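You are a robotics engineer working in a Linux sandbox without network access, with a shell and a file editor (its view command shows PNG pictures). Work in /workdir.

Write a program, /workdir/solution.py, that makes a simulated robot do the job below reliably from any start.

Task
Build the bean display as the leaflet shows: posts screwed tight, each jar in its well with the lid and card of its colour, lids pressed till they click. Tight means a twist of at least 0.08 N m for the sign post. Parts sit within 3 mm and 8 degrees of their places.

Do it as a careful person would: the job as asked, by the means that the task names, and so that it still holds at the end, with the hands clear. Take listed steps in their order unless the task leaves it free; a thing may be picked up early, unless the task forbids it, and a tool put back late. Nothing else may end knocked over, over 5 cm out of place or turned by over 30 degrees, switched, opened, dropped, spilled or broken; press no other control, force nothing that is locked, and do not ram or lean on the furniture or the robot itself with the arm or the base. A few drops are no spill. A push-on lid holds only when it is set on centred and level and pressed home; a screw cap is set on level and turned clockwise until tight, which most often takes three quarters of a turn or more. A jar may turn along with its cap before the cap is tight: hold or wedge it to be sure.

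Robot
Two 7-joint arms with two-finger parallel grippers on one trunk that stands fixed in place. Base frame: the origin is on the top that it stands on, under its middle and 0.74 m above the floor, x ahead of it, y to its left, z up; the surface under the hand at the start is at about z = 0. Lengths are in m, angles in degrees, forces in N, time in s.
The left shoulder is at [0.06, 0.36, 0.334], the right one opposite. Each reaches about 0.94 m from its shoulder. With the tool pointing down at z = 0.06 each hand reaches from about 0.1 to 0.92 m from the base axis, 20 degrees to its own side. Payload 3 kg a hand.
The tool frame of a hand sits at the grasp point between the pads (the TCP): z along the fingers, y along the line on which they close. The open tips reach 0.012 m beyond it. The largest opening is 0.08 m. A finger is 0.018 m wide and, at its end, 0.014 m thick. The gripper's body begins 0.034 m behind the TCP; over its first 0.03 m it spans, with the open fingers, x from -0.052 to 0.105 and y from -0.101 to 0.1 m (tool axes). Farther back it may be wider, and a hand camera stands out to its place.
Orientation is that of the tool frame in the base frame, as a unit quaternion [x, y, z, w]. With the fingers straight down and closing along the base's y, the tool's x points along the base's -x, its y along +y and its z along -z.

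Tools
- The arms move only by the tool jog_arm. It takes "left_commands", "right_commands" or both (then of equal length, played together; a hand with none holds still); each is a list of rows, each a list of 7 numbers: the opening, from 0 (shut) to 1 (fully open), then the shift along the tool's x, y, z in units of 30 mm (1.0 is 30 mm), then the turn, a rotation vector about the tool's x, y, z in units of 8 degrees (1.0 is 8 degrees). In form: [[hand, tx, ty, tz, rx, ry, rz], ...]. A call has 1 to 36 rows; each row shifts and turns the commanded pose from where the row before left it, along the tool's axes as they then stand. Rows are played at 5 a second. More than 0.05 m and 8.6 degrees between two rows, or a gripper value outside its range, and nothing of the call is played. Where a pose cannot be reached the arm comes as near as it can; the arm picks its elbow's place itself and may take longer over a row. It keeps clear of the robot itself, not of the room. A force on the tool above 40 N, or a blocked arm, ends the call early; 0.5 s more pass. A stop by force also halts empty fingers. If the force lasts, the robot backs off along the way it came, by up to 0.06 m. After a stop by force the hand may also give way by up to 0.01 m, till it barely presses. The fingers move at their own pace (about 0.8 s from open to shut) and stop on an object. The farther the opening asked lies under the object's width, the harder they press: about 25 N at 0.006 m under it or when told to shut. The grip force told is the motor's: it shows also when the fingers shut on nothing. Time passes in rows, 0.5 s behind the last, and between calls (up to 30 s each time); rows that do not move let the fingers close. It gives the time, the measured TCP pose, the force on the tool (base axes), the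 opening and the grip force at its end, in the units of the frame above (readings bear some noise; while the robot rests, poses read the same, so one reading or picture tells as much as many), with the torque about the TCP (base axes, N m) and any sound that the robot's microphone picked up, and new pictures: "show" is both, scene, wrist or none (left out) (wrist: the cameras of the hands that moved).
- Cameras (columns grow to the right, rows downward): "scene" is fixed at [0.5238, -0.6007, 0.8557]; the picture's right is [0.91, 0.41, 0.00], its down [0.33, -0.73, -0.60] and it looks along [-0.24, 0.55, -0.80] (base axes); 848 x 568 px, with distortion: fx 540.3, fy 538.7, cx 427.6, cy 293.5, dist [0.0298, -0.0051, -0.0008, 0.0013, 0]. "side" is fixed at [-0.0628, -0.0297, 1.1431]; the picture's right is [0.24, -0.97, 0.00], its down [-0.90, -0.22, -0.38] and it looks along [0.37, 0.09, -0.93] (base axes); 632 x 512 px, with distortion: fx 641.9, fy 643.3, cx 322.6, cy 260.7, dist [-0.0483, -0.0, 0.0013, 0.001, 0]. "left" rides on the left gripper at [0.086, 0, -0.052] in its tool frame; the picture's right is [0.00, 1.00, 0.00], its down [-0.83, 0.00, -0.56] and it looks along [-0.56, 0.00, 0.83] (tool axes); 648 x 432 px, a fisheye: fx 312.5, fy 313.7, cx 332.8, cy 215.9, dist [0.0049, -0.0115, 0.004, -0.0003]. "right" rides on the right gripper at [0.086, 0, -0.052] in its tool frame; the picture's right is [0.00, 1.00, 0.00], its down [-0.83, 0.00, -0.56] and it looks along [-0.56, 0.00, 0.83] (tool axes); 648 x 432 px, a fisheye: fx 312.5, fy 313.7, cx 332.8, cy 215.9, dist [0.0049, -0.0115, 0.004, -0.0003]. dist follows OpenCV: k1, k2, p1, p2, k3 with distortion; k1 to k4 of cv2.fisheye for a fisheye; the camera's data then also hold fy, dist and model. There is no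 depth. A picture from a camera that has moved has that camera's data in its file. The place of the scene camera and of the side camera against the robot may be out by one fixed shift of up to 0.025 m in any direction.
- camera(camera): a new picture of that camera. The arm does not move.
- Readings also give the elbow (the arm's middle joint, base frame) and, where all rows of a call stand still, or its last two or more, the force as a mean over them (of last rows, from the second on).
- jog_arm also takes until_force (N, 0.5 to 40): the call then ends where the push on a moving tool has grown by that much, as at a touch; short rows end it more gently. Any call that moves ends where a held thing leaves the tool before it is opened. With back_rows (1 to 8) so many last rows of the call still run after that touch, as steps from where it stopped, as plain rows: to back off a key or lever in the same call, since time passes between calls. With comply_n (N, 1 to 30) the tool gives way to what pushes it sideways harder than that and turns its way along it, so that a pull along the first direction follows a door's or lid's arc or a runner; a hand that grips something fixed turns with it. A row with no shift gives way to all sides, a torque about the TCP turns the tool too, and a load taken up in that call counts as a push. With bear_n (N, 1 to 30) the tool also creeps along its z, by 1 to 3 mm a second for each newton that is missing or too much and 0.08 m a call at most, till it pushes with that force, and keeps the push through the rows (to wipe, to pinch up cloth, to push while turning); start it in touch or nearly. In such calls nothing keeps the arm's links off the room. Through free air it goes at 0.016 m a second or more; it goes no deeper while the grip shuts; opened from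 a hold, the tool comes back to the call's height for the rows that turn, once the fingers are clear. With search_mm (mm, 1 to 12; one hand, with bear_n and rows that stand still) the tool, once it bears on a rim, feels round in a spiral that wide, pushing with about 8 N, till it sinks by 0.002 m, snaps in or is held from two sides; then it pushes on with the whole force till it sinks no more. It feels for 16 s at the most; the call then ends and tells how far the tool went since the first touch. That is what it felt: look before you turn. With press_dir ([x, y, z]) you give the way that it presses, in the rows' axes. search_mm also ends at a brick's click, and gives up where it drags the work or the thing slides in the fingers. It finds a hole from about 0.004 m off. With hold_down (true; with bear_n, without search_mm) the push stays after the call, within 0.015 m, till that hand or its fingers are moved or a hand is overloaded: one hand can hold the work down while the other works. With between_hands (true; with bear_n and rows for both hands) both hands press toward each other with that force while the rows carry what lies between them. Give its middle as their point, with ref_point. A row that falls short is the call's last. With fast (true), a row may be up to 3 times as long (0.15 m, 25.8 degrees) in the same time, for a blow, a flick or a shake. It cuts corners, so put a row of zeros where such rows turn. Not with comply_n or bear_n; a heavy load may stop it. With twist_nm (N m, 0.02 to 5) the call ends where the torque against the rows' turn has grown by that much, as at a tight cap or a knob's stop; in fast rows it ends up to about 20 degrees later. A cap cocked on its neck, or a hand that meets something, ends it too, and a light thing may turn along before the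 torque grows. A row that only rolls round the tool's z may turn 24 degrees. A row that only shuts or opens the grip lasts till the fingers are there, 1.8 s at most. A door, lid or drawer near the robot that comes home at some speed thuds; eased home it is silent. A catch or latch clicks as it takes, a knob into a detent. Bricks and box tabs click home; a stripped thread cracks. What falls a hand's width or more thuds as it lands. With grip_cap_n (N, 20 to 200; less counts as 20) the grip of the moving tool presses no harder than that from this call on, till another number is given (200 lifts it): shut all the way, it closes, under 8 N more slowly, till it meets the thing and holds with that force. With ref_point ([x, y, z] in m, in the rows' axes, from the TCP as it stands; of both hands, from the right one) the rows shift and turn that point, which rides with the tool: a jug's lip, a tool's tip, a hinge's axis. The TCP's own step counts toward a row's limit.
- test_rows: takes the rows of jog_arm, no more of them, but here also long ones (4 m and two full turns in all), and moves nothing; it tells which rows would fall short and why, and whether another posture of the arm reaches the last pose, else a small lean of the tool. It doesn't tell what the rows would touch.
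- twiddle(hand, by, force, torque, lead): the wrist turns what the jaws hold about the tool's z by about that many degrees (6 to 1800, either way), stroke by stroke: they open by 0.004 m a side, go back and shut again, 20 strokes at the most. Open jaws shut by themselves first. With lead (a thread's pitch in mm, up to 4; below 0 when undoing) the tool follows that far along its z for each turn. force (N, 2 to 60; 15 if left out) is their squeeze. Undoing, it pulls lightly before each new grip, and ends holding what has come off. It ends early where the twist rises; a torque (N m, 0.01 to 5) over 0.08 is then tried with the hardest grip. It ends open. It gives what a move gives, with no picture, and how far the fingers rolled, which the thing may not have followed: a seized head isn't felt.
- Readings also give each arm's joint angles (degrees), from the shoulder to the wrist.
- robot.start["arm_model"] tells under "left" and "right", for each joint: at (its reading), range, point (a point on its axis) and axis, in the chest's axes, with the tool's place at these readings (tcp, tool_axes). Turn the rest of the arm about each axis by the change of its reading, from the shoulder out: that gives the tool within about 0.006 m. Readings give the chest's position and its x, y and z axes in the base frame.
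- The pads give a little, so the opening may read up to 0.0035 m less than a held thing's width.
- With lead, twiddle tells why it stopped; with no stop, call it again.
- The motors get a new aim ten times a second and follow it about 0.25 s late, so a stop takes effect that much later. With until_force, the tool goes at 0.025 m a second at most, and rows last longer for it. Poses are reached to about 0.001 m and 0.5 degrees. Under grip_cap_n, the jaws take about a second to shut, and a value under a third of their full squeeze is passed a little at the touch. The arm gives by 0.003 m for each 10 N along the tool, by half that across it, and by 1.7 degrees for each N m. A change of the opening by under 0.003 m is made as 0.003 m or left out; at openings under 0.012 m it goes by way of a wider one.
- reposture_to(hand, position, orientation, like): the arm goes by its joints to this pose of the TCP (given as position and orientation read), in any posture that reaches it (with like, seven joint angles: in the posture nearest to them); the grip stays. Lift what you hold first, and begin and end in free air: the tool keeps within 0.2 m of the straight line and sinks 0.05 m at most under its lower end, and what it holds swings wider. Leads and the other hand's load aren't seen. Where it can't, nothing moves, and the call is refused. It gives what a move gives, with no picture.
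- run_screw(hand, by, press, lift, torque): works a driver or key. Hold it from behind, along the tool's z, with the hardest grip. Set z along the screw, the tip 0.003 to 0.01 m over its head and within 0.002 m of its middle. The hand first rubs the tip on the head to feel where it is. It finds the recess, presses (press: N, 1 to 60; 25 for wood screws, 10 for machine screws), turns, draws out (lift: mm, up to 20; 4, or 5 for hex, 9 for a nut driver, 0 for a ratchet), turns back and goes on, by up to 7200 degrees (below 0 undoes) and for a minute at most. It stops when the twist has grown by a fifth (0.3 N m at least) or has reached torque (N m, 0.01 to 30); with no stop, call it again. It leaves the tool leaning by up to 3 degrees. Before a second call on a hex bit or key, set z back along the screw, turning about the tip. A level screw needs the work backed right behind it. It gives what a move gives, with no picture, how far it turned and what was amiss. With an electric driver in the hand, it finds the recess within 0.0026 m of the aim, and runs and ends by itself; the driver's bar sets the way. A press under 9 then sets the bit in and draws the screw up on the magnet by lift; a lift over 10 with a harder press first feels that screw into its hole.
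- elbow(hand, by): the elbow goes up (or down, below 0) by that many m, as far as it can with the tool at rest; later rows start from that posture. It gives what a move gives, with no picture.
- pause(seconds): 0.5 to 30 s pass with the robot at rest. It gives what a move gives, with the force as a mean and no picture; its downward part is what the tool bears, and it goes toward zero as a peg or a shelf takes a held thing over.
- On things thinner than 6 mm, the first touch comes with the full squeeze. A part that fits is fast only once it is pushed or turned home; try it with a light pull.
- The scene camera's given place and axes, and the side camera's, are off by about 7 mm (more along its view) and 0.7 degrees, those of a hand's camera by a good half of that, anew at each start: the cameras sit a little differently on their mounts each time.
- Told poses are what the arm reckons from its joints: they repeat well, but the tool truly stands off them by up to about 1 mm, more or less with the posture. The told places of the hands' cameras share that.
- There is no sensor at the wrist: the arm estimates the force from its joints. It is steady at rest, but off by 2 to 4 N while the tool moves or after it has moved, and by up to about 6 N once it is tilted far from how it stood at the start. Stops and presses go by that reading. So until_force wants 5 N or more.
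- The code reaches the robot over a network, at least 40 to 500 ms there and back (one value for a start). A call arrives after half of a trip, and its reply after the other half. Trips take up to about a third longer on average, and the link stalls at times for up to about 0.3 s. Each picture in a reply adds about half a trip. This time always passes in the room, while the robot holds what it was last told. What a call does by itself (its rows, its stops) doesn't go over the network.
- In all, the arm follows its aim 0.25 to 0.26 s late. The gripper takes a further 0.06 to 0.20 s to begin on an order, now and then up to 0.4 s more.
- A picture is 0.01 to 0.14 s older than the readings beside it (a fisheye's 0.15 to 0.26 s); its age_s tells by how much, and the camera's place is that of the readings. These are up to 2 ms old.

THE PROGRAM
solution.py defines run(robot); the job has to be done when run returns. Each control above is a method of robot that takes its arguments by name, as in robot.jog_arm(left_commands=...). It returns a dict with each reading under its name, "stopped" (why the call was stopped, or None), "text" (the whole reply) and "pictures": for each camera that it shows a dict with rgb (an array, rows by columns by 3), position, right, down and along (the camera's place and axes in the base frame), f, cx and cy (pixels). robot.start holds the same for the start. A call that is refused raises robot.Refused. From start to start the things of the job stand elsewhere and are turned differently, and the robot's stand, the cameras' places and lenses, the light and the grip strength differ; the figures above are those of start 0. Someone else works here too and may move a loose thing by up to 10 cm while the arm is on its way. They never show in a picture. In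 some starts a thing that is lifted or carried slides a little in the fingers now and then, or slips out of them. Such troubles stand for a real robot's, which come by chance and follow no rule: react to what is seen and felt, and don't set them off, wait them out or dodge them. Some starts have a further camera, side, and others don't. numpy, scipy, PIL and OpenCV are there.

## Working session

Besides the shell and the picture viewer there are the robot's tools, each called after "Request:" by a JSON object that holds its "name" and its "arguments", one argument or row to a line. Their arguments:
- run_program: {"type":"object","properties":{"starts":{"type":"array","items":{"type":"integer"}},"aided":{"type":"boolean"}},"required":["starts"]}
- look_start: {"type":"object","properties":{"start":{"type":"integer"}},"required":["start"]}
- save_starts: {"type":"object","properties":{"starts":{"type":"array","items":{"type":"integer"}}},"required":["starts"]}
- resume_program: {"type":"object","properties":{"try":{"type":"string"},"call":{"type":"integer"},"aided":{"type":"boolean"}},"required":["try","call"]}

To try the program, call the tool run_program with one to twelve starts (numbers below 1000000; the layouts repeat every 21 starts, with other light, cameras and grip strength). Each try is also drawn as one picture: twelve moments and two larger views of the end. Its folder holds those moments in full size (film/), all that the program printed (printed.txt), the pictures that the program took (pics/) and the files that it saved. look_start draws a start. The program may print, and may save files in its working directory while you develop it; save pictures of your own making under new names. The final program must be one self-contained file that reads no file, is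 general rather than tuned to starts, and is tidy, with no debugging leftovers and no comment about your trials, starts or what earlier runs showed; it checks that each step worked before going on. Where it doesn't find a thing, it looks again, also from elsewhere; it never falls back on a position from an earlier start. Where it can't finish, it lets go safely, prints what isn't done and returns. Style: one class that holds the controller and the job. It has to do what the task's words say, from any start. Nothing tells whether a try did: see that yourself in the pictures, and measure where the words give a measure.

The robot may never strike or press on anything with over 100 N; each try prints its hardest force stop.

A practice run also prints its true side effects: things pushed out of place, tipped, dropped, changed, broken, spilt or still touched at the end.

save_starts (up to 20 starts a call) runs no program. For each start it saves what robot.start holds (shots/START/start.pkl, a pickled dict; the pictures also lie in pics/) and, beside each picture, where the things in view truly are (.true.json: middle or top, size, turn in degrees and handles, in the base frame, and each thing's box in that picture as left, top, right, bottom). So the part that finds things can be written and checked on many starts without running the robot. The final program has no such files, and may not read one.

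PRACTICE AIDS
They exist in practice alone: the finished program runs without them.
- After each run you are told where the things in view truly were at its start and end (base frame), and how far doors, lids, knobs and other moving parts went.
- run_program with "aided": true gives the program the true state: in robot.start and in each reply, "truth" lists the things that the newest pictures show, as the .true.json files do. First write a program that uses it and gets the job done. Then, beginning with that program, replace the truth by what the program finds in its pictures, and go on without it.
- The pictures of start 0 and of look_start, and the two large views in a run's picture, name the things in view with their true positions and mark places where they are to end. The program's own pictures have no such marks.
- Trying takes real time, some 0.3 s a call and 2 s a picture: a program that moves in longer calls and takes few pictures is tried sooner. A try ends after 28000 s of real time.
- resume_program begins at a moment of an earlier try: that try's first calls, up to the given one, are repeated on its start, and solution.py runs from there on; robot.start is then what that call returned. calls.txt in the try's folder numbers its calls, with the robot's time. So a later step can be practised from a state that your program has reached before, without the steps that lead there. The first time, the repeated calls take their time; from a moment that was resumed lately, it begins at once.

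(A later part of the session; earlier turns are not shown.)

```bash
cd /workdir/dev; cat p3_motion.py p4_look.py
```

```text
class BeanDisplay:
    """The controller and the job."""

    def __init__(self, robot):
        self.robot = robot
        self.readings = dict(robot.start)
        self.arms = {hand: arm_from(robot.start, hand) for hand in HANDS}
        self.opening = {hand: FULL_OPENING for hand in HANDS}
        self.aim = {hand: self.pose(hand) for hand in HANDS}
        self.mount = {hand: np.zeros(6) for hand in HANDS}
        self.held = {hand: None for hand in HANDS}
        self.things = []
        self.sites = []
        self.balked = {hand: [] for hand in HANDS}
        self.base = None
        self.order = []
        self.last_stance = None
        self.grey = {}
        self.heard = ""
        self.surveyed = False
        self.random = np.random.default_rng(0)

    # ------------------------------------------------------------------------------------ readings

    def call(self, control, **arguments):
        reply = getattr(self.robot, control)(**arguments)
        self.readings.update(reply)
        self.heard += str(reply.get("heard", ""))
        return reply

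    def pose(self, hand):
        return (np.array(self.readings[hand + "_position"]),
                Rotation.from_quat(self.readings[hand + "_orientation"]).as_matrix())

    def joints(self, hand):
        return np.array(self.readings[hand + "_joint angles"])

    def width(self, hand):
        return self.readings[hand + "_width"]

    def push(self, hand):
        return np.array(self.readings[hand + "_contact_force"])

    # --------------------------------------------------------------------------------- short moves

    def jog(self, hand, rows, **options):
        """Plays rows of (shift in m, turn in degrees) and keeps track of the commanded pose."""
        p, R = self.aim[hand]
        commands = []
        for shift, turn in rows:
            commands.append([float(v) for v in (self.opening[hand] / FULL_OPENING,
                                                *np.divide(shift, 0.03), *np.divide(turn, 8))])
            p, R = p + R @ shift, R @ turn_matrix(turn)
        reply = self.call("jog_arm", **{hand + "_commands": commands}, **options)
        real_p, real_R = self.pose(hand)
        astray = np.linalg.norm(real_p - p) > 0.004 or np.linalg.norm(turn_vector(real_R @ R.T)) > 2
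        self.aim[hand] = (real_p, real_R) if reply["stopped"] or astray or "bear_n" in options else (p, R)
        return reply

    def stand(self, hand, rows=1, **options):
        return self.jog(hand, [(np.zeros(3), np.zeros(3))] * rows, **options)

    def move(self, hand, p, R=None, step=0.02, **options):
        """Moves the tool in a straight line, by at most step a row."""
        p0, R0 = self.aim[hand]
        turn = np.zeros(3) if R is None else turn_vector(R0.T @ R)
        count = int(np.clip(np.ceil(max(np.linalg.norm(p - p0) / step, np.linalg.norm(turn) / 6)), 1, 34))
        rows = [((R0 @ turn_matrix(turn * i / count)).T @ (p - p0) / count, turn / count) for i in range(count)]
        return self.jog(hand, rows, **options)

    def set_opening(self, hand, opening, **options):
        self.opening[hand] = float(np.clip(opening, 0, FULL_OPENING))
        return self.stand(hand, **options)

    # ---------------------------------------------------------------------------------- clearances

    def in_hands(self):
        """The things that the hands hold, brought up to where they now are."""
        for hand, thing in self.held.items():
            if thing is not None:
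                p, R = self.pose(hand)
                thing.p, thing.R = p + R @ thing.grip.p, R @ thing.grip.R
        return [thing for thing in self.held.values() if thing is not None]

    def bulks(self, without=(), within=None):
        """The solids of all that stands about, less the given things and those right at a point."""
        gone = [*without, *self.held.values()]
        return [piece for thing in self.things if not any(thing is other for other in gone)
                for piece in bulk_of(thing) if within is None or distance_to(piece, within) > 0.01]

    def solids(self, without=()):
        """All that an arm must keep off; the wall on the right and the next bench lie by the base."""
        middle = self.base.p[1] if self.base else 0.08
        sides = [solid([0.3, min(middle - 0.72, -0.62) - 0.5, 0.5], [1.5, 0.5, 1]),
                 solid([0.3, middle + 0.74 + 0.5, 0], [1.5, 0.5, 0.35])]
        return ROOM + MAST + sides + self.bulks(without) + ([] if self.surveyed else UNSEEN)

    def load_balls(self, hand, opening=None):
        """The hand and what it holds, in the tool frame."""
        thing = self.held[hand]
        if thing is None:
            return hand_balls(hand, self.opening[hand] if opening is None else opening)
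        balls = balls_of(thing.kind)
        balls[:, :3] = balls[:, :3] @ thing.grip.R.T + thing.grip.p
        return np.vstack([hand_balls(hand, self.width(hand)), balls])

    def hand_gap(self, balls, p, R, solids):
        return gap_to(solids + FEET, balls[:, :3] @ np.swapaxes(R, 1, 2) + p[:, None], balls[:, 3])

    def arm_gap(self, hand, q, solids, other=True):
        """How clear the links are of the room, and they and the hand of the robot, less a margin."""
        arm = self.arms[hand]
        p, R = tool_pose(arm, q)
        coarse = hand_balls(hand, FULL_OPENING)
        coarse = np.vstack([coarse[coarse[:, 3] > 0.02], [[0, y, -0.005, 0.02] for y in (-0.045, 0, 0.045)]])
        centres = np.concatenate([link_balls(arm, q), coarse[:, :3] @ np.swapaxes(R, 1, 2) + p[:, None]], 1)
        radii = np.r_[arm.balls[:, 3], coarse[:, 3]]
        link = np.r_[arm.link, np.full(len(coarse), 6)]
        upper, lower = link <= 1, link >= 5
        gaps = [gap_to(solids, centres[:, link < 6], radii[link < 6]),
                gap_to(FEET, centres[:, link >= 4], radii[link >= 4]),
                gap_between(centres[:, lower], radii[lower], centres[:, upper], radii[upper])]
        if other is not False:
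            mate = self.mate(hand)
            posture = (self.joints(mate) if other is True else other)[None]
            mate_p, mate_R = tool_pose(self.arms[mate], posture)
            load = self.load_balls(mate)
            load = load[(load[:, 3] > 0.0085) | (np.arange(len(load)) % 12 == 0)]
            others = np.vstack([link_balls(self.arms[mate], posture)[0], load[:, :3] @ mate_R[0].T + mate_p])
            gaps.append(gap_between(centres, radii, others, np.r_[self.arms[mate].balls[:, 3], load[:, 3]]) - 0.01)
        return np.min(gaps, 0) - 0.008

    def posture_gap(self, hand, q, other=True):
        solids = self.solids()
        return np.minimum(self.arm_gap(hand, q, solids, other),
                          self.hand_gap(self.load_balls(hand), *tool_pose(self.arms[hand], q), solids))

    @staticmethod
    def mate(hand):
        return HANDS[1 - HANDS.index(hand)]

    def postures_for(self, hand, p, R, solids, other=False):
        """For each pose the easiest clear posture, and its cost, which is infinite if there is none."""
        arm = self.arms[hand]
        seeds = seed_postures(arm, hand, p, R)
        count = seeds.shape[1]
        q, reached = solve_arm(arm, seeds.reshape(-1, 7), np.repeat(p, count, 0), np.repeat(R, count, 0))
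        cost = np.full(len(q), np.inf)
        if reached.any():
            gap = self.arm_gap(hand, q[reached], solids, other)
            cost[reached] = np.where(gap > 0, strain(arm, q[reached]) + 2 * np.clip(1 - gap / 0.03, 0, 1), np.inf)
        best = cost.reshape(-1, count).argmin(1) + count * np.arange(len(p))
        return q[best], cost[best]

    # ----------------------------------------------------------------------------------- long ways

    def leg(self, hand, a, b):
        """Postures from a to b, close enough to check; what is carried stays upright."""
        arm, thing = self.arms[hand], self.held[hand]
        hops = int(np.ceil(max(1, np.max(np.abs(b - a) / [40, 40, 50, 40, 60, 50, 110]))))
        stops = np.linspace(a, b, hops + 1)
        while True:
            dense = np.concatenate([np.linspace(u, v, 10, endpoint=False) for u, v in zip(stops, stops[1:])])
            if thing is None or lean(tool_pose(arm, dense)[1] @ thing.grip.R).max() < 10 + lean(
                    tool_pose(arm, stops[[0, -1]])[1] @ thing.grip.R).max():
                return stops[1:], dense
            if len(stops) > 9:
                return None
            stops = np.linspace(a, b, 2 * len(stops) - 1)
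            p, R = tool_pose(arm, stops[1:-1])
            stops[1:-1] = solve_arm(arm, stops[1:-1], p, levelled(R, thing.grip.R[:, 2]), 12)[0]

    def way_points(self, hand, start, goal, spread):
        """Postures through which a way may lead: over both ends, between them and at random."""
        arm, thing = self.arms[hand], self.held[hand]
        share = np.r_[0, 0, 0, 1, 1, 1, 0.5, 0.5, 0.5, self.random.random(spread)]
        q = start + share[:, None] * (goal - start)
        p, R = tool_pose(arm, q)
        p[:, 2] += np.r_[[0.06, 0.12, 0.2] * 3, self.random.uniform(0.05, 0.3, spread)]
        p[9:, :2] += self.random.normal([0.05, 0], 0.1, (spread, 2))
        q[9:] += self.random.random((spread, 1)) ** 2 * (FOLDED - q[9:]) * [0.5, 1, 1, 1, 1, 1, 0]
        if thing is not None:
            R = levelled(R, thing.grip.R[:, 2])
        q = solve_arm(arm, q, p, R, 15)[0]
        if thing is not None:
            q = q[lean(tool_pose(arm, q)[1] @ thing.grip.R) < 5]
        return q[self.posture_gap(hand, q) > 0.015] if len(q) else q

    def find_way(self, hand, goal):
        """The stops of a short clear way to a posture, or None."""
        start = self.joints(hand)
        ends = self.posture_gap(hand, np.array([start, goal]))
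        for spread, margin in ((0, 0.02), (25, 0.02), (50, 0.012), (80, 0.006)) if ends[1] > 0 else ():
            nodes = np.vstack([start, goal, self.way_points(hand, start, goal, spread)])
            gaps = self.posture_gap(hand, nodes)
            queue, done = [(0.0, 0.0, 0, 0, [])], set()
            while queue:
                _, length, node, before, stops = heapq.heappop(queue)
                if node in done:
                    continue
                if node != before:
                    leg = self.leg(hand, nodes[before], nodes[node])
                    if leg is None:
                        continue
                    along = np.linspace(0, 1, len(leg[1]), endpoint=False)
                    needed = np.minimum(margin, np.minimum(gaps[before] - 0.003 + 2 * margin * along,
                                                           gaps[node] - 0.003 + 2 * margin * (1 - along)))
                    if (self.posture_gap(hand, leg[1]) < needed).any():
                        continue
                    stops = stops + list(leg[0])
                if node == 1:
                    return stops
                done.add(node)
                for onward in set(range(len(nodes))) - done:
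                    so_far = length + np.linalg.norm(nodes[onward] - nodes[node]) + 15
                    heapq.heappush(queue, (so_far + np.linalg.norm(nodes[onward] - goal), so_far, onward, node, stops))
        return None

    def give_way(self, hand, posture):
        """Folds an arm up where it is far from the other, as that stands and on its way to a posture."""
        arm, mate = self.arms[hand], self.mate(hand)
        choices = np.array([[turn, lift, 0, elbow, 0, 85, 0] for turn in range(-60, 61, 20)
                            for lift, elbow in ((-40, 135), (-35, 95), (-20, 70))], float)
        way = np.linspace(self.joints(mate), posture, 4)
        others = np.vstack([*link_balls(self.arms[mate], way), tool_pose(self.arms[mate], way)[0]])
        own = np.concatenate([link_balls(arm, choices)[:, arm.link >= 3], tool_pose(arm, choices)[0][:, None]], 1)
        apart = gap_between(own, np.zeros(own.shape[1]), others, 0.0)
        room = [self.arm_gap(mate, posture[None], [], choice)[0] for choice in choices]
        cost = (np.linalg.norm(choices - self.joints(hand), axis=1) / 2000 - np.minimum(apart, 0.45)
                - 20 * np.minimum(room, 0.025))
        clear = self.posture_gap(hand, choices) > 0.03
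        for goal in choices[clear][np.argsort(cost[clear])]:
            if np.abs(goal - self.joints(hand)).max() < 10 or self.follow(hand, self.find_way(hand, goal)):
                return

    def travel(self, hand, goal):
        """Takes the arm to a posture, with the other arm out of the way; False if it didn't get there."""
        mate, load = self.mate(hand), self.held[hand]
        crowded = self.posture_gap(hand, goal[None])[0] < self.posture_gap(hand, goal[None], False)[0] - 0.01
        for attempt in range(3):
            if (crowded or attempt) and self.held[mate] is None:
                self.give_way(mate, goal)
            if self.follow(hand, self.find_way(hand, goal)):
                return True
            if load is not None and not self.holds(hand, load.kind):
                break
        return False

    def follow(self, hand, stops):
        return stops is not None and all(self.hop(hand, q) for q in stops)

    def hop(self, hand, q, halvings=2):
        """Goes by the joints to a near posture; in shorter hops if the robot refuses."""
        p, R = tool_pose(self.arms[hand], q[None])
        try:
            reply = self.call("reposture_to", hand=hand, position=p[0].tolist(), like=q.tolist(),
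                              orientation=Rotation.from_matrix(R[0]).as_quat().tolist())
        except self.robot.Refused:
            return halvings > 0 and all(self.hop(hand, stop, halvings - 1) for stop in ((self.joints(hand) + q) / 2, q))
        self.aim[hand] = self.pose(hand) if reply["stopped"] else (p[0], R[0])
        return not reply["stopped"]

    # ------------------------------------------------------------------------------------- looking

    def look(self, hand):
        """A new picture from a hand's camera, taken once the arm has settled."""
        picture = self.stand(hand, 2, show="wrist")["pictures"][hand]
        rgb = picture["rgb"].astype(np.float32)
        if hand not in self.grey:
            tints = rgb[20:280:4, 80:-80:4].reshape(-1, 3) + 1
            self.grey[hand] = np.median(tints / tints[:, 1:2], 0)
        axes = np.array([picture["right"], picture["down"], picture["along"]]).T
        view = Record(hand=hand, rgb=rgb / self.grey[hand], maps={}, told_p=np.array(picture["position"]),
                      told_R=Rotation.from_matrix(axes).as_matrix(), lens=np.r_[picture["dist"][::-1], 1],
                      focal=np.array([picture["f"], picture["fy"]]), centre=np.array([picture["cx"], picture["cy"]]),
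                      solids=placed(hand_solids(self.width(hand)), *self.pose(hand))
                      + self.robot_solids(hand, self.joints(hand)))
        return mounted(view, self.mount[hand])

    def robot_solids(self, hand, q):
        """The parts of the robot that may stand in the way of a hand's camera."""
        mate = self.mate(hand)
        solids = FEET + MAST + placed(hand_solids(self.width(mate)), *self.pose(mate))
        for arm, posture, last in ((self.arms[hand], q, 3), (self.arms[mate], self.joints(mate), 6)):
            solids += [solid(centre, [0.85 * radius] * 3, 0.85 * radius) for centre, radius, link
                       in zip(link_balls(arm, posture[None])[0], arm.balls[:, 3], arm.link) if link <= last]
        return solids

    def look_from(self, hand, eyes, R, target=None, penalty=0.0):
        """The view from the easiest of some camera places that has the target in sight, or None."""
        busy = self.held[self.mate(hand)] is not None
        q, cost = self.postures_for(hand, eyes - R @ CAMERA_AT, R, self.solids(), busy)
        usable = np.flatnonzero(cost < 1.6)
        cost = cost + penalty + np.linalg.norm(q - self.joints(hand), axis=1) / 250
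        for i in sorted(usable, key=lambda i: cost[i]):
            if self.posture_gap(hand, q[i:i + 1], busy)[0] < 0.015:
                continue
            if target is not None and hidden(eyes[i], target[None], FEET + MAST + self.bulks(within=target))[0]:
                continue
            if self.travel(hand, q[i]):
                return self.look(hand)
        return None

    def look_at(self, hand, target, distance, unlike=(), pitches=(0, 17, 34)):
        """A view of a point, with the camera turned otherwise than in the given views; or None."""
        R = np.array([pointing_down(yaw, pitch) for yaw in range(0, 360, 30) for pitch in pitches])
        along = R @ CAMERA_ALONG
        penalty = sum(3 * np.exp(-((along - view.R[:, 2]) ** 2).sum(1) / 0.15
                                 - ((R[:, :, 1] - view.R[:, 0]) ** 2).sum(1) / 1.5) for view in unlike)
        return self.look_from(hand, target - distance * along, R, target, penalty)

    def look_down(self, hand, x, y, z, pitch):
        return self.look_from(hand, np.array([[x, y, z]]), pointing_down(0, pitch)[None])

    def register(self, view):
        """Shifts a view by what the base shows its place to be off."""
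        solids = self.bulks([self.base]) + [piece for thing in self.in_hands() for piece in bulk_of(thing, 0.003)]
        seen = fit([view], self.base, free(0.001, 0.001, 0.0007, 0.15, 0.15, 0.2),
                   reaches(view, self.base.p, 0.003), solids)
        if seen.match > 0.5 and seen.cover > 0.08:
            turn = self.base.R @ seen.R.T
            view.p, view.R = self.base.p + turn @ (view.p - seen.p), turn @ view.R
        return view

    # ----------------------------------------------------------------------------------- the survey

    def sight_base(self, view, base):
        seen = fit([view], base, free(0.02, 0.02, 0.02, 2, 2, 3), (14, 8, 4, 2.5, 2), [])
        return seen if seen.match > 0.7 and seen.cover > 0.55 else None

    def find_base(self):
        for hand, x, y in (("right", 0.26, -0.02), ("left", 0.26, 0.1), ("right", 0.36, -0.2), ("left", 0.38, 0.0)):
            view = self.look_down(hand, x, y, 0.42, 34)
            seen = view and self.sight_base(view, find_bar([view], "base", "wood", BASE_HALF, BASE_TOP))
            if seen:
                self.base = part("base", seen.p * [1, 1, 0], spin(UP, heading(seen.R)))
                self.things.append(self.base)
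                return view
        raise RuntimeError("the base was not found")

    def survey_side(self, hand, views):
        """Adds views of the base from all round and of one side of the table; calibrates the camera on them."""
        side, middle = SIDE[hand], self.base.p[1]
        for _ in range(5):
            view = self.look_at(hand, self.base.p + BASE_TOP * UP, 0.3, [v for v in views if v.hand == hand])
            views += [view] if view else []
        for place in ((0.18, side * 0.14, 0.34, 34), (0.42, middle + side * 0.08, 0.40, 10),
                      (0.44, middle + side * 0.33, 0.38, 25), (0.26, middle + side * 0.48, 0.36, 34)):
            view = self.look_down(hand, *place)
            views += [view] if view else []
        own = [view for view in views if view.hand == hand]
        sightings = [(view, seen) for view in own if (seen := self.sight_base(view, self.base))]
        if len(sightings) < 3:
            raise RuntimeError(f"the {hand} camera could not be calibrated on the base")
        self.mount[hand], p, R = solve_mount(*zip(*sightings))
        for view in own:
            mounted(view, self.mount[hand])
        return p, R

    def identify(self, views, wanted, found):
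        """Adds the wanted parts that the views show to those found, and returns those still wanted."""
        missing = []
        for kind, colour, count in wanted:
            places = [thing for thing in search(views, kind, colour, bulk_of(self.base))
                      if certainty(thing) > (0.7 if kind == "disc" else 0.45)]
            if len(places) < count:
                missing.append((kind, colour, count))
            else:
                found += places[:count]
        return missing

    def sweep(self):
        """Closer views of the table, spot by spot."""
        for x, y in ((0.47, -0.1), (0.1, 0.15), (0.1, -0.15), (0.35, -0.33), (0.35, 0.33), (0.5, 0.25),
                     (0.15, 0.42), (0.15, -0.42), (0.5, -0.4), (0.5, 0.45)):
            target = np.array([x, self.base.p[1] + y, 0.03])
            views = [self.look_at(hand, target, 0.34, pitches=(5, 17)) for hand in HANDS]
            yield [view for view in views if view]

    def survey(self):
        """Finds the base, calibrates both cameras, finds all the parts and reads the leaflet."""
        for hand in HANDS:
            p = self.aim[hand][0]
            self.move(hand, np.array([min(p[0], 0.5), p[1], max(p[2], 0.33)]), step=0.04)
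        views = [self.find_base()]
        poses = [self.survey_side(hand, views) for hand in reversed(HANDS)]
        self.base.p = np.mean([p for p, _ in poses], 0)
        self.base.R = spin(UP, np.mean([heading(R) for _, R in poses]))
        found, further = [], self.sweep()
        missing = self.identify(views, WANTED, found)
        while missing and (more := next(further, None)) is not None:
            views += more
            missing = self.identify(views, missing, found)
        if missing:
            raise RuntimeError("not found: " + ", ".join(f"{colour or 'a'} {kind}" for kind, colour, _ in missing))
        self.things += [thing for thing in found if thing.kind != "disc"]
        self.read_leaflet([thing for thing in found if thing.kind == "disc"])
        posts, cards = self.all_of("post"), self.all_of("card")
        for kind, contents, lengthwise in (("holder", posts, posts[0].p - posts[1].p),
                                           ("rack", cards, sum(card.R[:, 1] for card in cards))):
            self.things.append(part(kind, *midway(contents, lengthwise)))
            for thing in contents:
                thing.host = self.things[-1]
        self.surveyed = True

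    def read_leaflet(self, discs):
        """Takes the colours' order, from left to right, and the leaflet's own place from its view from above."""
        discs = sorted(discs, key=lambda disc: -disc.p[1])
        if any(abs(np.linalg.norm(a.p - b.p) - DISC_PITCH) > 0.005 for a, b in zip(discs, discs[1:])):
            raise RuntimeError("the leaflet could not be read")
        self.order = [disc.colour for disc in discs]
        p, R = midway(discs, discs[0].p - discs[-1].p)
        self.things.append(part("leaflet", p - R @ DISCS_AT, R))

    def all_of(self, kind):
        return [thing for thing in self.things if thing.kind == kind]
```

```bash
cd /workdir/dev; cat p5_plan.py p6_handle.py p7_job.py p9_run.py
```

```text
    # ------------------------------------------------------------------------------------ planning

    def stances(self, hand, thing, grips, play, solids):
        """For those grips that have one, the easiest way for a hand to come straight down to a thing."""
        how, arm = HANDLING[thing.kind], self.arms[hand]
        p, R = (np.concatenate(column) for column in zip(*(tool_at(thing, grip, how.turns) for grip in grips)))
        rise = (how.depth + RISE) * UP
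        balls = hand_balls(hand, max(how.width + play, NARROWEST))
        centres = balls[:, :3] @ np.swapaxes(R, 1, 2) + p[:, None]
        near = [body for body in solids + FEET if distance_to(body, p[0]) < 0.25]
        clear, cost = np.arange(len(p)), np.zeros(len(p))
        for body in sorted(near, key=lambda body: distance_to(body, p[0])):
            gap = np.min([gap_to([body], centres[clear] + share * rise, balls[:, 3], 0.02)
                          for share in (0, 0.15, 0.4, 0.7, 1)], 0)
            cost[clear] += 3 * (1 - gap / 0.02) ** 4
            clear = clear[gap > 0.001]
            if not len(clear):
                return []
        p, R = p[clear], R[clear]
        above, effort = self.postures_for(hand, p + rise, R, solids)
        below, reached = solve_arm(arm, above, p, R, 12, ease=False)
        reached &= self.arm_gap(hand, below, solids, False) > 0
        middle = thing.p + thing.R @ BULK[thing.kind][-1].centre
        unseen = hidden(middle, p + rise + R @ CAMERA_AT, [body for body in near if distance_to(body, middle) > 0.005])
        cost = (cost[clear] + np.where(reached, (effort + strain(arm, below)) / 2, np.inf) + unseen
                + np.linalg.norm(above - self.joints(hand), axis=1) / 500
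                + sum(6 * np.exp(-((above - tried) ** 2).sum(1) / 40 ** 2) for tried in self.balked[hand]))
        best = {clear[i] // len(how.turns): i for i in np.argsort(-cost) if np.isfinite(cost[i])}
        return [Record(hand=hand, grip=grips[number], turn=how.turns[clear[i] % len(how.turns)], above=above[i],
                       play=play, cost=cost[i]) for number, i in best.items()]

    def putting_stances(self, hand, site, grips, solids):
        released = altered(site, p=site.p + CARD_SLIDE * (site.kind == "card") * UP)
        return self.stances(hand, released, grips, RELEASE_PLAY, solids)

    def plan(self, thing, site, solids):
        """The best stance from which to take a thing so that it can also be put on a site, or None."""
        play, plans = APPROACH_PLAY / (1 + (root(thing) is self.base)), []
        for low, high in ((0, 1), (1, 2.5), (2.5, np.inf)):
            grips = [grip for grip in grips_for(thing.kind) if low <= grip.cost < high]
            for hand in HANDS if grips and all(plan.cost > 2 * low + 2 for plan in plans) else ():
                takes = self.stances(hand, thing, grips, play, solids + bulk_of(thing))
                puts = takes and self.putting_stances(hand, site, [take.grip for take in takes], solids)
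                plans += [altered(take, cost=take.grip.cost + take.cost + put.cost, site=site)
                          for take in takes for put in puts if put.grip is take.grip]
        return min(plans, key=lambda plan: plan.cost, default=None)

    def easiest_stance(self, thing, grips, solids):
        """The best stance of either hand from which to grip a thing where it is, or None."""
        stances = [stance for hand in HANDS
                   for stance in self.stances(hand, thing, grips, APPROACH_PLAY, solids + bulk_of(thing))]
        return min(stances, key=lambda stance: stance.cost + stance.grip.cost, default=None)

    def standing_on(self, site):
        return [thing for thing in self.all_of(site.kind) if np.linalg.norm(thing.p - site.p) < 0.012]

    def spare_sites(self, thing, site, solids):
        """Where a thing can be put down meanwhile: a card in a free slot, others on open table."""
        if thing.kind in ("card", "post"):
            return [altered(other) for other in self.sites
                    if other.kind == thing.kind and other is not site and not self.standing_on(other)]
        spots = np.mgrid[0.12:0.56:0.02, -0.48:0.49:0.02, :1].reshape(3, -1).T + self.base.p * EY
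        balls, R = balls_of(thing.kind), spin(UP, heading(thing.R))
        room = gap_to(solids[1:] + FEET, spots[:, None] + balls[:, :3] @ R.T, balls[:, 3], 0.09)
        chosen = []
        for i in np.argsort(0.1 * np.linalg.norm(spots - [0.38, self.base.p[1], 0], axis=1) - room):
            if room[i] > 0.015 and len(chosen) < 5 and all(np.linalg.norm(spots[i] - p) > 0.1 for p in chosen):
                chosen.append(spots[i])
        return [part(thing.kind, p, R, thing.colour) for p in chosen]

    def relay(self, thing, site, solids, later):
        """A plan that takes a thing to a spare site from which, among the later solids, it can go on."""
        for spare in self.spare_sites(thing, site, solids + later[1:]):
            plan = self.plan(spare, site, later) and self.plan(thing, spare, solids)
            if plan:
                return plan
        return None

    # ------------------------------------------------------------------------------- keeping track

    def sight(self, views, thing, freedom, error, without=()):
        """A copy of a known thing, fitted to views in which it may be off by so much."""
        solids = self.bulks([thing, *without]) + [piece for other in self.in_hands() if other is not thing
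                                                  for piece in bulk_of(other, 0.001)]
        return fit(views, thing, freedom, reaches(views[0], thing.p, error), solids)

    def displace(self, thing, p, R):
        """Puts a thing at a new pose, with what it sits on and all else that sits there or is to."""
        origin, turn, bottom = thing.p, spin(UP, heading(R) - heading(thing.R)), root(thing)
        for other in self.things + self.sites:
            if root(other) is bottom:
                other.p, other.R = p + turn @ (other.p - origin), turn @ other.R

    def track_base(self, view):
        """Follows the base, which is loose; False if the view shows that it is not where it was."""
        seen = self.sight([view], self.base, free(0.0015, 0.0015, 0, 0, 0, 0.4), 0.003)
        if seen.match > 0.5 and seen.cover > 0.06:
            self.displace(self.base, seen.p, seen.R)
        return seen.match > 0.3 or seen.cover < 0.1

    def relocate(self, thing):
        """Finds a loose thing anew, first round where it was; False if it is nowhere to be seen."""
        views, middle = [], thing.p * [1, 1, 0] + 0.03 * UP
        hands = sorted(HANDS, key=lambda hand: np.linalg.norm(self.pose(hand)[0] - middle))
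        close = ([self.look_at(hand, middle, distance, views)] for hand in hands for distance in (0.26, 0.33, 0.3))
        for more in itertools.chain(close, self.sweep()):
            views += [view for view in more if view]
            if len(views) < 2:
                continue
            if self.confirms(views, thing):
                return True
            for seen in search(views, thing.kind, thing.colour, self.bulks([thing])):
                if certainty(seen) > 0.5 and seen.cover > 1.1 and all(
                        np.linalg.norm(seen.p - other.p) > 0.015 for other in self.all_of(thing.kind) if other is not thing):
                    if thing.host is not None and root(thing) is not self.base:
                        self.displace(thing, seen.p, seen.R)
                    else:
                        thing.p, thing.R, thing.sunk, thing.host = seen.p, seen.R, seen.sunk, None
                    return True
        return False

    def confirms(self, views, thing):
        """Whether the views show a thing about where it is thought to be; if so, its place is brought up to date."""
        seen = self.sight(views, thing, sliding(thing.kind, 0.003), 0.005)
        if seen.match > 0.45 and seen.cover > 0.15:
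            thing.p, thing.R = seen.p, seen.R
        thing.match, thing.cover = seen.match, seen.cover
        return seen.match > 0.45 and seen.cover > 0.15

    def holds(self, hand, kind):
        return abs(self.width(hand) - HANDLING[kind].width + 0.0004) < 0.002

    def sight_load(self, hand, views):
        """Measures how a held thing sits between the fingers; returns by how much it had slid."""
        thing, (tcp, axes) = self.held[hand], self.pose(hand)
        self.in_hands()
        sightings = []
        for slide in (1, 6):
            turns = axes.T * [[0.2], [slide], [0.2 * (thing.kind in ("card", "sign"))]]
            freedom = np.vstack([np.c_[axes.T * [[0.001 * slide], [0.001], [0.001 * slide]], np.zeros((3, 3))],
                                 np.c_[np.radians(np.cross(turns, thing.p - tcp)), turns]])
            sightings.append(self.sight(views, thing, freedom, 0.002 + 0.002 * slide))
        seen = sightings[int(sightings[1].match > sightings[0].match + 0.1)]
        if seen.match < 0.4:
            return 0.0
        thing.grip = Record(p=(seen.p - tcp) @ axes, R=axes.T @ seen.R)
        return np.linalg.norm(seen.p - thing.p) + 0.05 * np.linalg.norm(np.radians(turn_vector(seen.R @ thing.R.T)))

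    # ----------------------------------------------------------------------- taking and letting go

    def reach(self, thing, stance, trusting):
        """Brings the open fingers round a thing; False if it isn't there or they don't get there."""
        hand = stance.hand
        self.set_opening(hand, max(HANDLING[thing.kind].width + stance.play, NARROWEST))
        if self.travel(hand, stance.above):
            if not self.confirms([self.look(hand)], thing) and (thing.cover > 0.3 or not trusting):
                return False
            p, R = tool_at(thing, stance.grip, stance.turn)
            if not self.move(hand, p + 0.03 * UP, R, step=0.012, until_force=10)["stopped"]:
                self.move(hand, p, R, step=0.004, until_force=9)
            if np.linalg.norm(self.pose(hand)[0] - p) < 0.003:
                return True
            self.rise(hand, thing.kind)
        self.balked[hand].append(stance.above)
        return False

    def take(self, thing, stance, trusting):
        """Grips a thing and lifts it; False if it was not caught."""
        hand = stance.hand
        if not self.reach(thing, stance, trusting):
            return False
        opening = self.opening[hand]
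        self.set_opening(hand, 0, rows=2)
        if self.holds(hand, thing.kind):
            tcp, axes = self.pose(hand)
            thing.grip = Record(p=(thing.p - tcp) @ axes * [1, 0, 1], R=stance.grip.R)
            thing.origin = altered(thing, origin=None)
            self.held[hand], thing.sunk, thing.host = thing, 0.0, None
        else:
            self.set_opening(hand, opening)
        self.rise(hand, thing.kind)
        return self.held[hand] is not None

    def rise(self, hand, kind):
        steps = [0.004] * 5 + [(HANDLING[kind].depth + RISE - 0.02) / 6] * 6
        self.jog(hand, [(step * UP @ self.aim[hand][1], np.zeros(3)) for step in steps])

    def let_go(self, hand):
        thing = self.held[hand]
        self.in_hands()
        self.held[hand] = None
        self.set_opening(hand, max(HANDLING[thing.kind].width + RELEASE_PLAY, NARROWEST), rows=2)
        self.rise(hand, thing.kind)

    # ------------------------------------------------------------------------------------- seating

    def bear(self, hand, force, **options):
        """Presses straight down and takes the load off again; returns the height that the tool sank to."""
        down = -UP @ self.pose(hand)[1]
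        self.stand(hand, 12, bear_n=force, press_dir=down.tolist(), **options)
        height = self.pose(hand)[0][2]
        self.jog(hand, [(-down * GIVE * max(self.push(hand)[2], 0), np.zeros(3))])
        self.aim[hand] = self.pose(hand)
        return height

    def watch_sign(self, hand):
        """A view of the sign's end, which only the other hand's camera can have; or None."""
        mate = self.mate(hand)
        end = self.base.p + self.base.R @ [HOLE_X, SIDE[mate] * HOLE_Y, BASE_TOP + WOOD + PIN + HOVER]
        for distance in (0.2, 0.27):
            view = self.look_at(mate, end, distance)
            if view:
                return self.register(view)
        return None

    def take_aim(self, hand, site):
        """Brings the held thing over a site; returns the tool's pose that seats it, or None."""
        thing, how = self.held[hand], HANDLING[site.kind]
        for _ in range(3):
            stances = self.putting_stances(hand, site, [thing.grip], self.solids())
            if not stances or not self.holds(hand, thing.kind):
                return None
            self.last_stance = stances[0]
            if not self.travel(hand, stances[0].above):
                self.balked[hand].append(stances[0].above)
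                continue
            p, R = tool_at(site, thing.grip, stances[0].turn)
            self.move(hand, p + (how.depth + HOVER) * UP, R, step=0.012, until_force=10)
            views = [self.look(hand)]
            if not self.holds(hand, thing.kind):
                return None
            self.track_base(views[0])
            if thing.kind == "sign" and root(site) is self.base:
                views += filter(None, [self.watch_sign(hand)])
            if self.sight_load(hand, views) < 0.005:
                return tool_at(self.centred(site, views[0]), thing.grip, stances[0].turn)
            self.rise(hand, thing.kind)
        return None

    def centred(self, site, view):
        """A site as it lies on its jar or its pin, which have some play."""
        if site.host is None or site.host.kind not in ("jar", "post"):
            return site
        host = site.host.thing
        shown = altered(host, kind="pin") if host.kind == "post" else host
        seen = self.sight([view], shown, sliding(host.kind, 0.001), 0.003, [host])
        return altered(site, p=np.r_[(seen if seen.match > 0.5 and seen.cover > 0.3 else host).p[:2], site.p[2]])

    def lower(self, hand, site, p, R):
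        """Lowers the held thing into its seat, feeling round where it is caught; whether it got in."""
        how = HANDLING[site.kind]
        end = p + CARD_SLIDE * UP if site.kind == "card" else p - 0.002 * UP
        enough = max(end[2], p[2]) + how.short
        self.move(hand, p + (how.depth + 0.003) * UP, R, step=0.004, until_force=10)
        touched = self.move(hand, end, R, step=0.0015, until_force=7)["stopped"]
        height = self.pose(hand)[0][2]
        if height > enough and touched and site.host is not None and self.holds(hand, site.kind):
            height = self.bear(hand, 8, search_mm=3)
            if site.kind == "card" and height < end[2]:
                self.move(hand, np.r_[self.aim[hand][0][:2], end[2]], step=0.003)
        return height < enough and self.holds(hand, site.kind)

    def screw(self, hand):
        """Turns the post between the fingers until it is tight; whether it is."""
        start, rolled, tight = self.pose(hand)[0], 0.0, False
        for force, torque in ((20, 1.2), (20, 1.2), (60, 1.05), (60, 1.05)):
            reply = self.call("twiddle", hand=hand, by=1.25 * THREAD_TURN - min(rolled, THREAD_TURN), force=force,
                              torque=torque * TIGHT, lead=THREAD_PITCH)
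            self.aim[hand], self.opening[hand] = self.pose(hand), self.width(hand)
            rolled += reply.get("fingers rolled", 0)
            tight = "torque asked" in str(reply["stopped"])
            if tight and rolled > 0.9 * THREAD_TURN:
                break
            self.move(hand, np.r_[start[:2], self.aim[hand][0][2]])
        if tight:
            self.call("twiddle", hand=hand, by=40, force=20, torque=1.6 * TIGHT)
            self.aim[hand], self.opening[hand] = self.pose(hand), self.width(hand)
        return tight

    def press_home(self, hand, card):
        """Pushes a card down with the shut fingertips, as near its middle as they can get; whether it is home."""
        self.set_opening(hand, 0)
        R = self.aim[hand][1]
        tip = R @ [-0.009 * np.sign(R[2, 0].round(1)), 0, 0.012]
        shifts = np.array([0, 1, -1, 2, -2, 3, -3, 4, -4]) * 0.006
        goals = card.p + 2 * CARD_HALF[2] * UP - tip + shifts[:, None] * card.R[:, 1]
        gaps = np.min([self.hand_gap(self.load_balls(hand), goals + rise * UP, np.tile(R, (len(goals), 1, 1)),
                                     self.solids([card])) for rise in (0, 0.015, 0.03, 0.05)], 0)
        goal = goals[np.argmax(np.minimum(gaps, 0.003) - 0.01 * np.abs(shifts))]
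        self.move(hand, np.r_[goal[:2], self.aim[hand][0][2]], until_force=10)
        self.move(hand, goal + 0.018 * UP, step=0.012, until_force=10)
        touched = self.move(hand, goal - 0.004 * UP, step=0.002, until_force=6)["stopped"]
        height = self.pose(hand)[0][2]
        if touched and height > goal[2] + 0.002:
            height = self.bear(hand, 14)
        self.rise(hand, "card")
        return bool(touched) and height < goal[2] + 0.0025

    def put(self, hand, site):
        """Seats the held thing on a site, makes it fast where that is its place, and lets go."""
        thing, self.heard = self.held[hand], ""
        final = any(site is other for other in self.sites)
        for _ in range(4):
            aim = self.take_aim(hand, site)
            if aim is None:
                return False
            seated = self.lower(hand, site, *aim)
            if seated and final and site.kind == "lid":
                self.bear(hand, CLICK_FORCE)
                seated = "snap" in self.heard or "click" in self.heard
            if seated:
                if final and site.kind == "post" and lean(self.pose(hand)[1] * [1, -1, -1]) < 2:
                    site.tight = self.screw(hand)
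                self.let_go(hand)
                thing.p, thing.R, thing.sunk, thing.host = site.p, site.R, site.sunk, site.host
                thing.parked = not final
                return True
            self.balked[hand].append(self.last_stance.above)
            self.rise(hand, site.kind)
        return False

    def sits(self, thing, view):
        """Whether a view shows a thing upright in its place."""
        yaw = 1.5 * (thing.kind in ("card", "sign"))
        seen = self.sight([view], thing, free(0.002, 0.002, 0.002, 1.5, 1.5, yaw), 0.005)
        middle = BULK[thing.kind][-1].centre
        off = seen.p + seen.R @ middle - thing.p - thing.R @ middle
        return seen.match > 0.4 and seen.cover > 0.15 and np.linalg.norm(off) < 0.004 and lean(seen.R) < 5

    # ------------------------------------------------------------------------------------- the job

    def lay_out(self):
        """The sites of all the parts, in the leaflet's order."""
        def site(kind, colour, host, x, y, z):
            return altered(part(kind, self.base.p + self.base.R @ [x, y, z], self.base.R, colour),
                           host=host, thing=None, tight=False)

        stations, ends, floor = list(zip(self.order, STATIONS)), (HOLE_Y, -HOLE_Y), BASE_TOP - WELL_DEPTH
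        posts = [site("post", None, self.base, HOLE_X, y, BASE_TOP) for y in ends]
        jars = [site("jar", colour, self.base, WELL_X, y, floor) for colour, y in stations]
        lids = [site("lid", jar.colour, jar, WELL_X, y, floor + JAR_HEIGHT - LID_DEPTH)
                for jar, y in zip(jars, STATIONS)]
        cards = [site("card", colour, self.base, SLOT_X, y, BASE_TOP - SLOT_DEPTH) for colour, y in stations]
        finials = [site("finial", None, post, HOLE_X, y, BASE_TOP + WOOD + PIN - FINIAL_DEPTH)
                   for post, y in zip(posts, ends)]
        self.sites = [*posts, *jars, *lids, *cards, site("sign", None, self.base, HOLE_X, 0, BASE_TOP + WOOD), *finials]

    def open_sites(self, kind):
        return [site for site in self.sites if site.kind == kind and site.thing is None]

    def parts_for(self, site):
        """The parts that may go to a site: of its colour, not yet built in, and with no other in the way."""
        return [thing for thing in self.all_of(site.kind) if thing.colour == site.colour
                and not any(other.thing is thing for other in self.sites)
                and all(other is thing and not thing.parked for other in self.standing_on(site))]

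    def clear_ahead(self):
        """Moves parts that the growing display would hem in to open table."""
        for number, kind in enumerate(STEPS):
            earlier = [site for site in self.sites if site.kind in STEPS[:number]]
            gone = [thing for thing in self.things if thing.kind in STEPS[:number]]
            for thing in self.all_of(kind) if kind in ("lid", "sign", "finial") else ():
                later = self.solids(gone + [thing]) + [piece for site in earlier for piece in bulk_of(site)]
                site = next(site for site in self.sites if (site.kind, site.colour) == (kind, thing.colour))
                if not any(self.easiest_stance(thing, grips, later)
                           for grips in (grips_for(kind)[:3], grips_for(kind)[3:])):
                    for trusting in (False, True):
                        plan = self.relay(thing, site, self.solids([thing]), later)
                        if plan is None or self.carry_out(thing, plan, trusting):
                            break

    def slide_rack(self):
        """Where a pedestal keeps the hands from a card, slides the rack a little way off by another card."""
        rack = self.all_of("rack")[0]
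        cards = [card for card in self.all_of("card") if card.host is rack]
        pairs = [(card, self.easiest_stance(card, grips_for("card")[:12], self.solids([card]))) for card in cards]
        if all(stance for _, stance in pairs):
            return
        away = unit(min(rack.p - PEDESTALS, key=np.linalg.norm))
        shifts, balls = RACK_SHIFT * spin(UP, [0, 30, -30, 55, -55]) @ away, balls_of("rack")
        room = gap_to(self.bulks([rack, *cards]), (rack.p + shifts)[:, None] + balls[:, :3] @ rack.R.T, balls[:, 3])
        for card, stance in sorted((pair for pair in pairs if pair[1]), key=lambda pair: pair[1].cost):
            if self.reach(card, stance, False):
                hand, opening = stance.hand, self.opening[stance.hand]
                self.set_opening(hand, 0, rows=2)
                start = self.pose(hand)[0]
                self.move(hand, self.aim[hand][0] + shifts[np.argmax(np.minimum(room, 0.008))], step=0.004, until_force=8)
                self.displace(card, card.p + (self.pose(hand)[0] - start) * [1, 1, 0], card.R)
                self.set_opening(hand, opening, rows=2)
                self.rise(hand, "card")
                return

    def choose(self, sites):
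        """The part to move next and its plan. One that needs a relay goes first, while seats are free."""
        direct = []
        for site in sites:
            pairs = [(thing, self.plan(thing, site, self.solids([thing]))) for thing in self.parts_for(site)]
            direct += [pair for pair in pairs if pair[1]]
            for thing, _ in pairs if not any(plan for _, plan in pairs) else ():
                plan = self.relay(thing, site, self.solids([thing]), self.solids([thing]))
                if plan:
                    return thing, plan

        def cost(pair):
            thing, plan = pair
            served = {id(other.site) for rival, other in direct if rival is not thing} - {id(plan.site)}
            return plan.cost - 20 * len(served) - 50 * (root(thing) is self.base)

        return min(direct, key=cost, default=None)

    def carry_out(self, thing, plan, trusting):
        """Takes a thing to the plan's site; where that fails, puts it back or finds out where it now is."""
        hand = plan.hand
        if self.take(thing, plan, trusting) and self.put(hand, plan.site):
            return True
        if self.held[hand] is not None and self.holds(hand, thing.kind) and self.put(hand, thing.origin):
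            return False
        if self.held[hand] is not None:
            if self.holds(hand, thing.kind):
                raise RuntimeError(f"a {thing.kind} could be neither seated nor put back")
            self.in_hands()
            self.held[hand] = None
        if not self.relocate(thing):
            raise RuntimeError(f"a {thing.kind} was lost")
        return False

    def finish(self, thing, site, hand):
        """Checks a part that was just let go on its site, and screws or presses it home; whether it is."""
        view = self.look(hand)
        self.track_base(view)
        if not self.sits(thing, view):
            if not self.relocate(thing):
                raise RuntimeError(f"a {thing.kind} was lost")
            if np.linalg.norm(thing.p - site.p) > 0.005:
                return False
        for _ in range(2 * (site.kind == "post")):
            stance = not site.tight and self.easiest_stance(thing, grips_for("post")[:1], self.solids([thing]))
            if stance and self.reach(thing, stance, True):
                site.tight = self.screw(stance.hand)
                self.rise(stance.hand, "post")
                self.track_base(self.look(stance.hand))
        if site.kind == "post" and not site.tight:
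            raise RuntimeError("a post could not be screwed tight")
        if site.kind == "card":
            return self.travel(hand, self.last_stance.above) and self.press_home(hand, thing)
        return True

    def do_step(self, kind):
        """Builds in all the parts of one kind."""
        failed = None
        for _ in range(14):
            sites = self.open_sites(kind)
            choice = sites and self.choose(sites)
            if not choice:
                break
            thing, plan = choice
            if not self.carry_out(thing, plan, thing is failed):
                failed = thing
            elif any(plan.site is site for site in sites) and self.finish(thing, plan.site, plan.hand):
                plan.site.thing = thing
        if self.open_sites(kind):
            raise RuntimeError(f"no way was found to seat each {kind}")

    def assemble(self):
        for kind in STEPS:
            if kind == "card":
                self.slide_rack()
            self.do_step(kind)

    def withdraw(self):
        """Sets down what a hand still holds, and takes both hands away from the work."""
        for hand, thing in self.held.items():
            if thing is not None:
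                self.move(hand, self.aim[hand][0] * [1, 1, 0], step=0.01, until_force=7)
                self.let_go(hand)
        for hand in HANDS:
            self.give_way(hand, self.joints(self.mate(hand)))

    def build(self):
        try:
            self.survey()
            self.lay_out()
            self.clear_ahead()
            self.assemble()
            print("The display is built.")
        except (RuntimeError, self.robot.Refused) as trouble:
            undone = [f"{site.colour or 'a'} {site.kind}" for site in self.sites if site.thing is None]
            print(f"Stopped, as {trouble}. Not built in: {', '.join(undone) or 'all parts'}.")
        self.withdraw()


def run(robot):
    BeanDisplay(robot).build()
```

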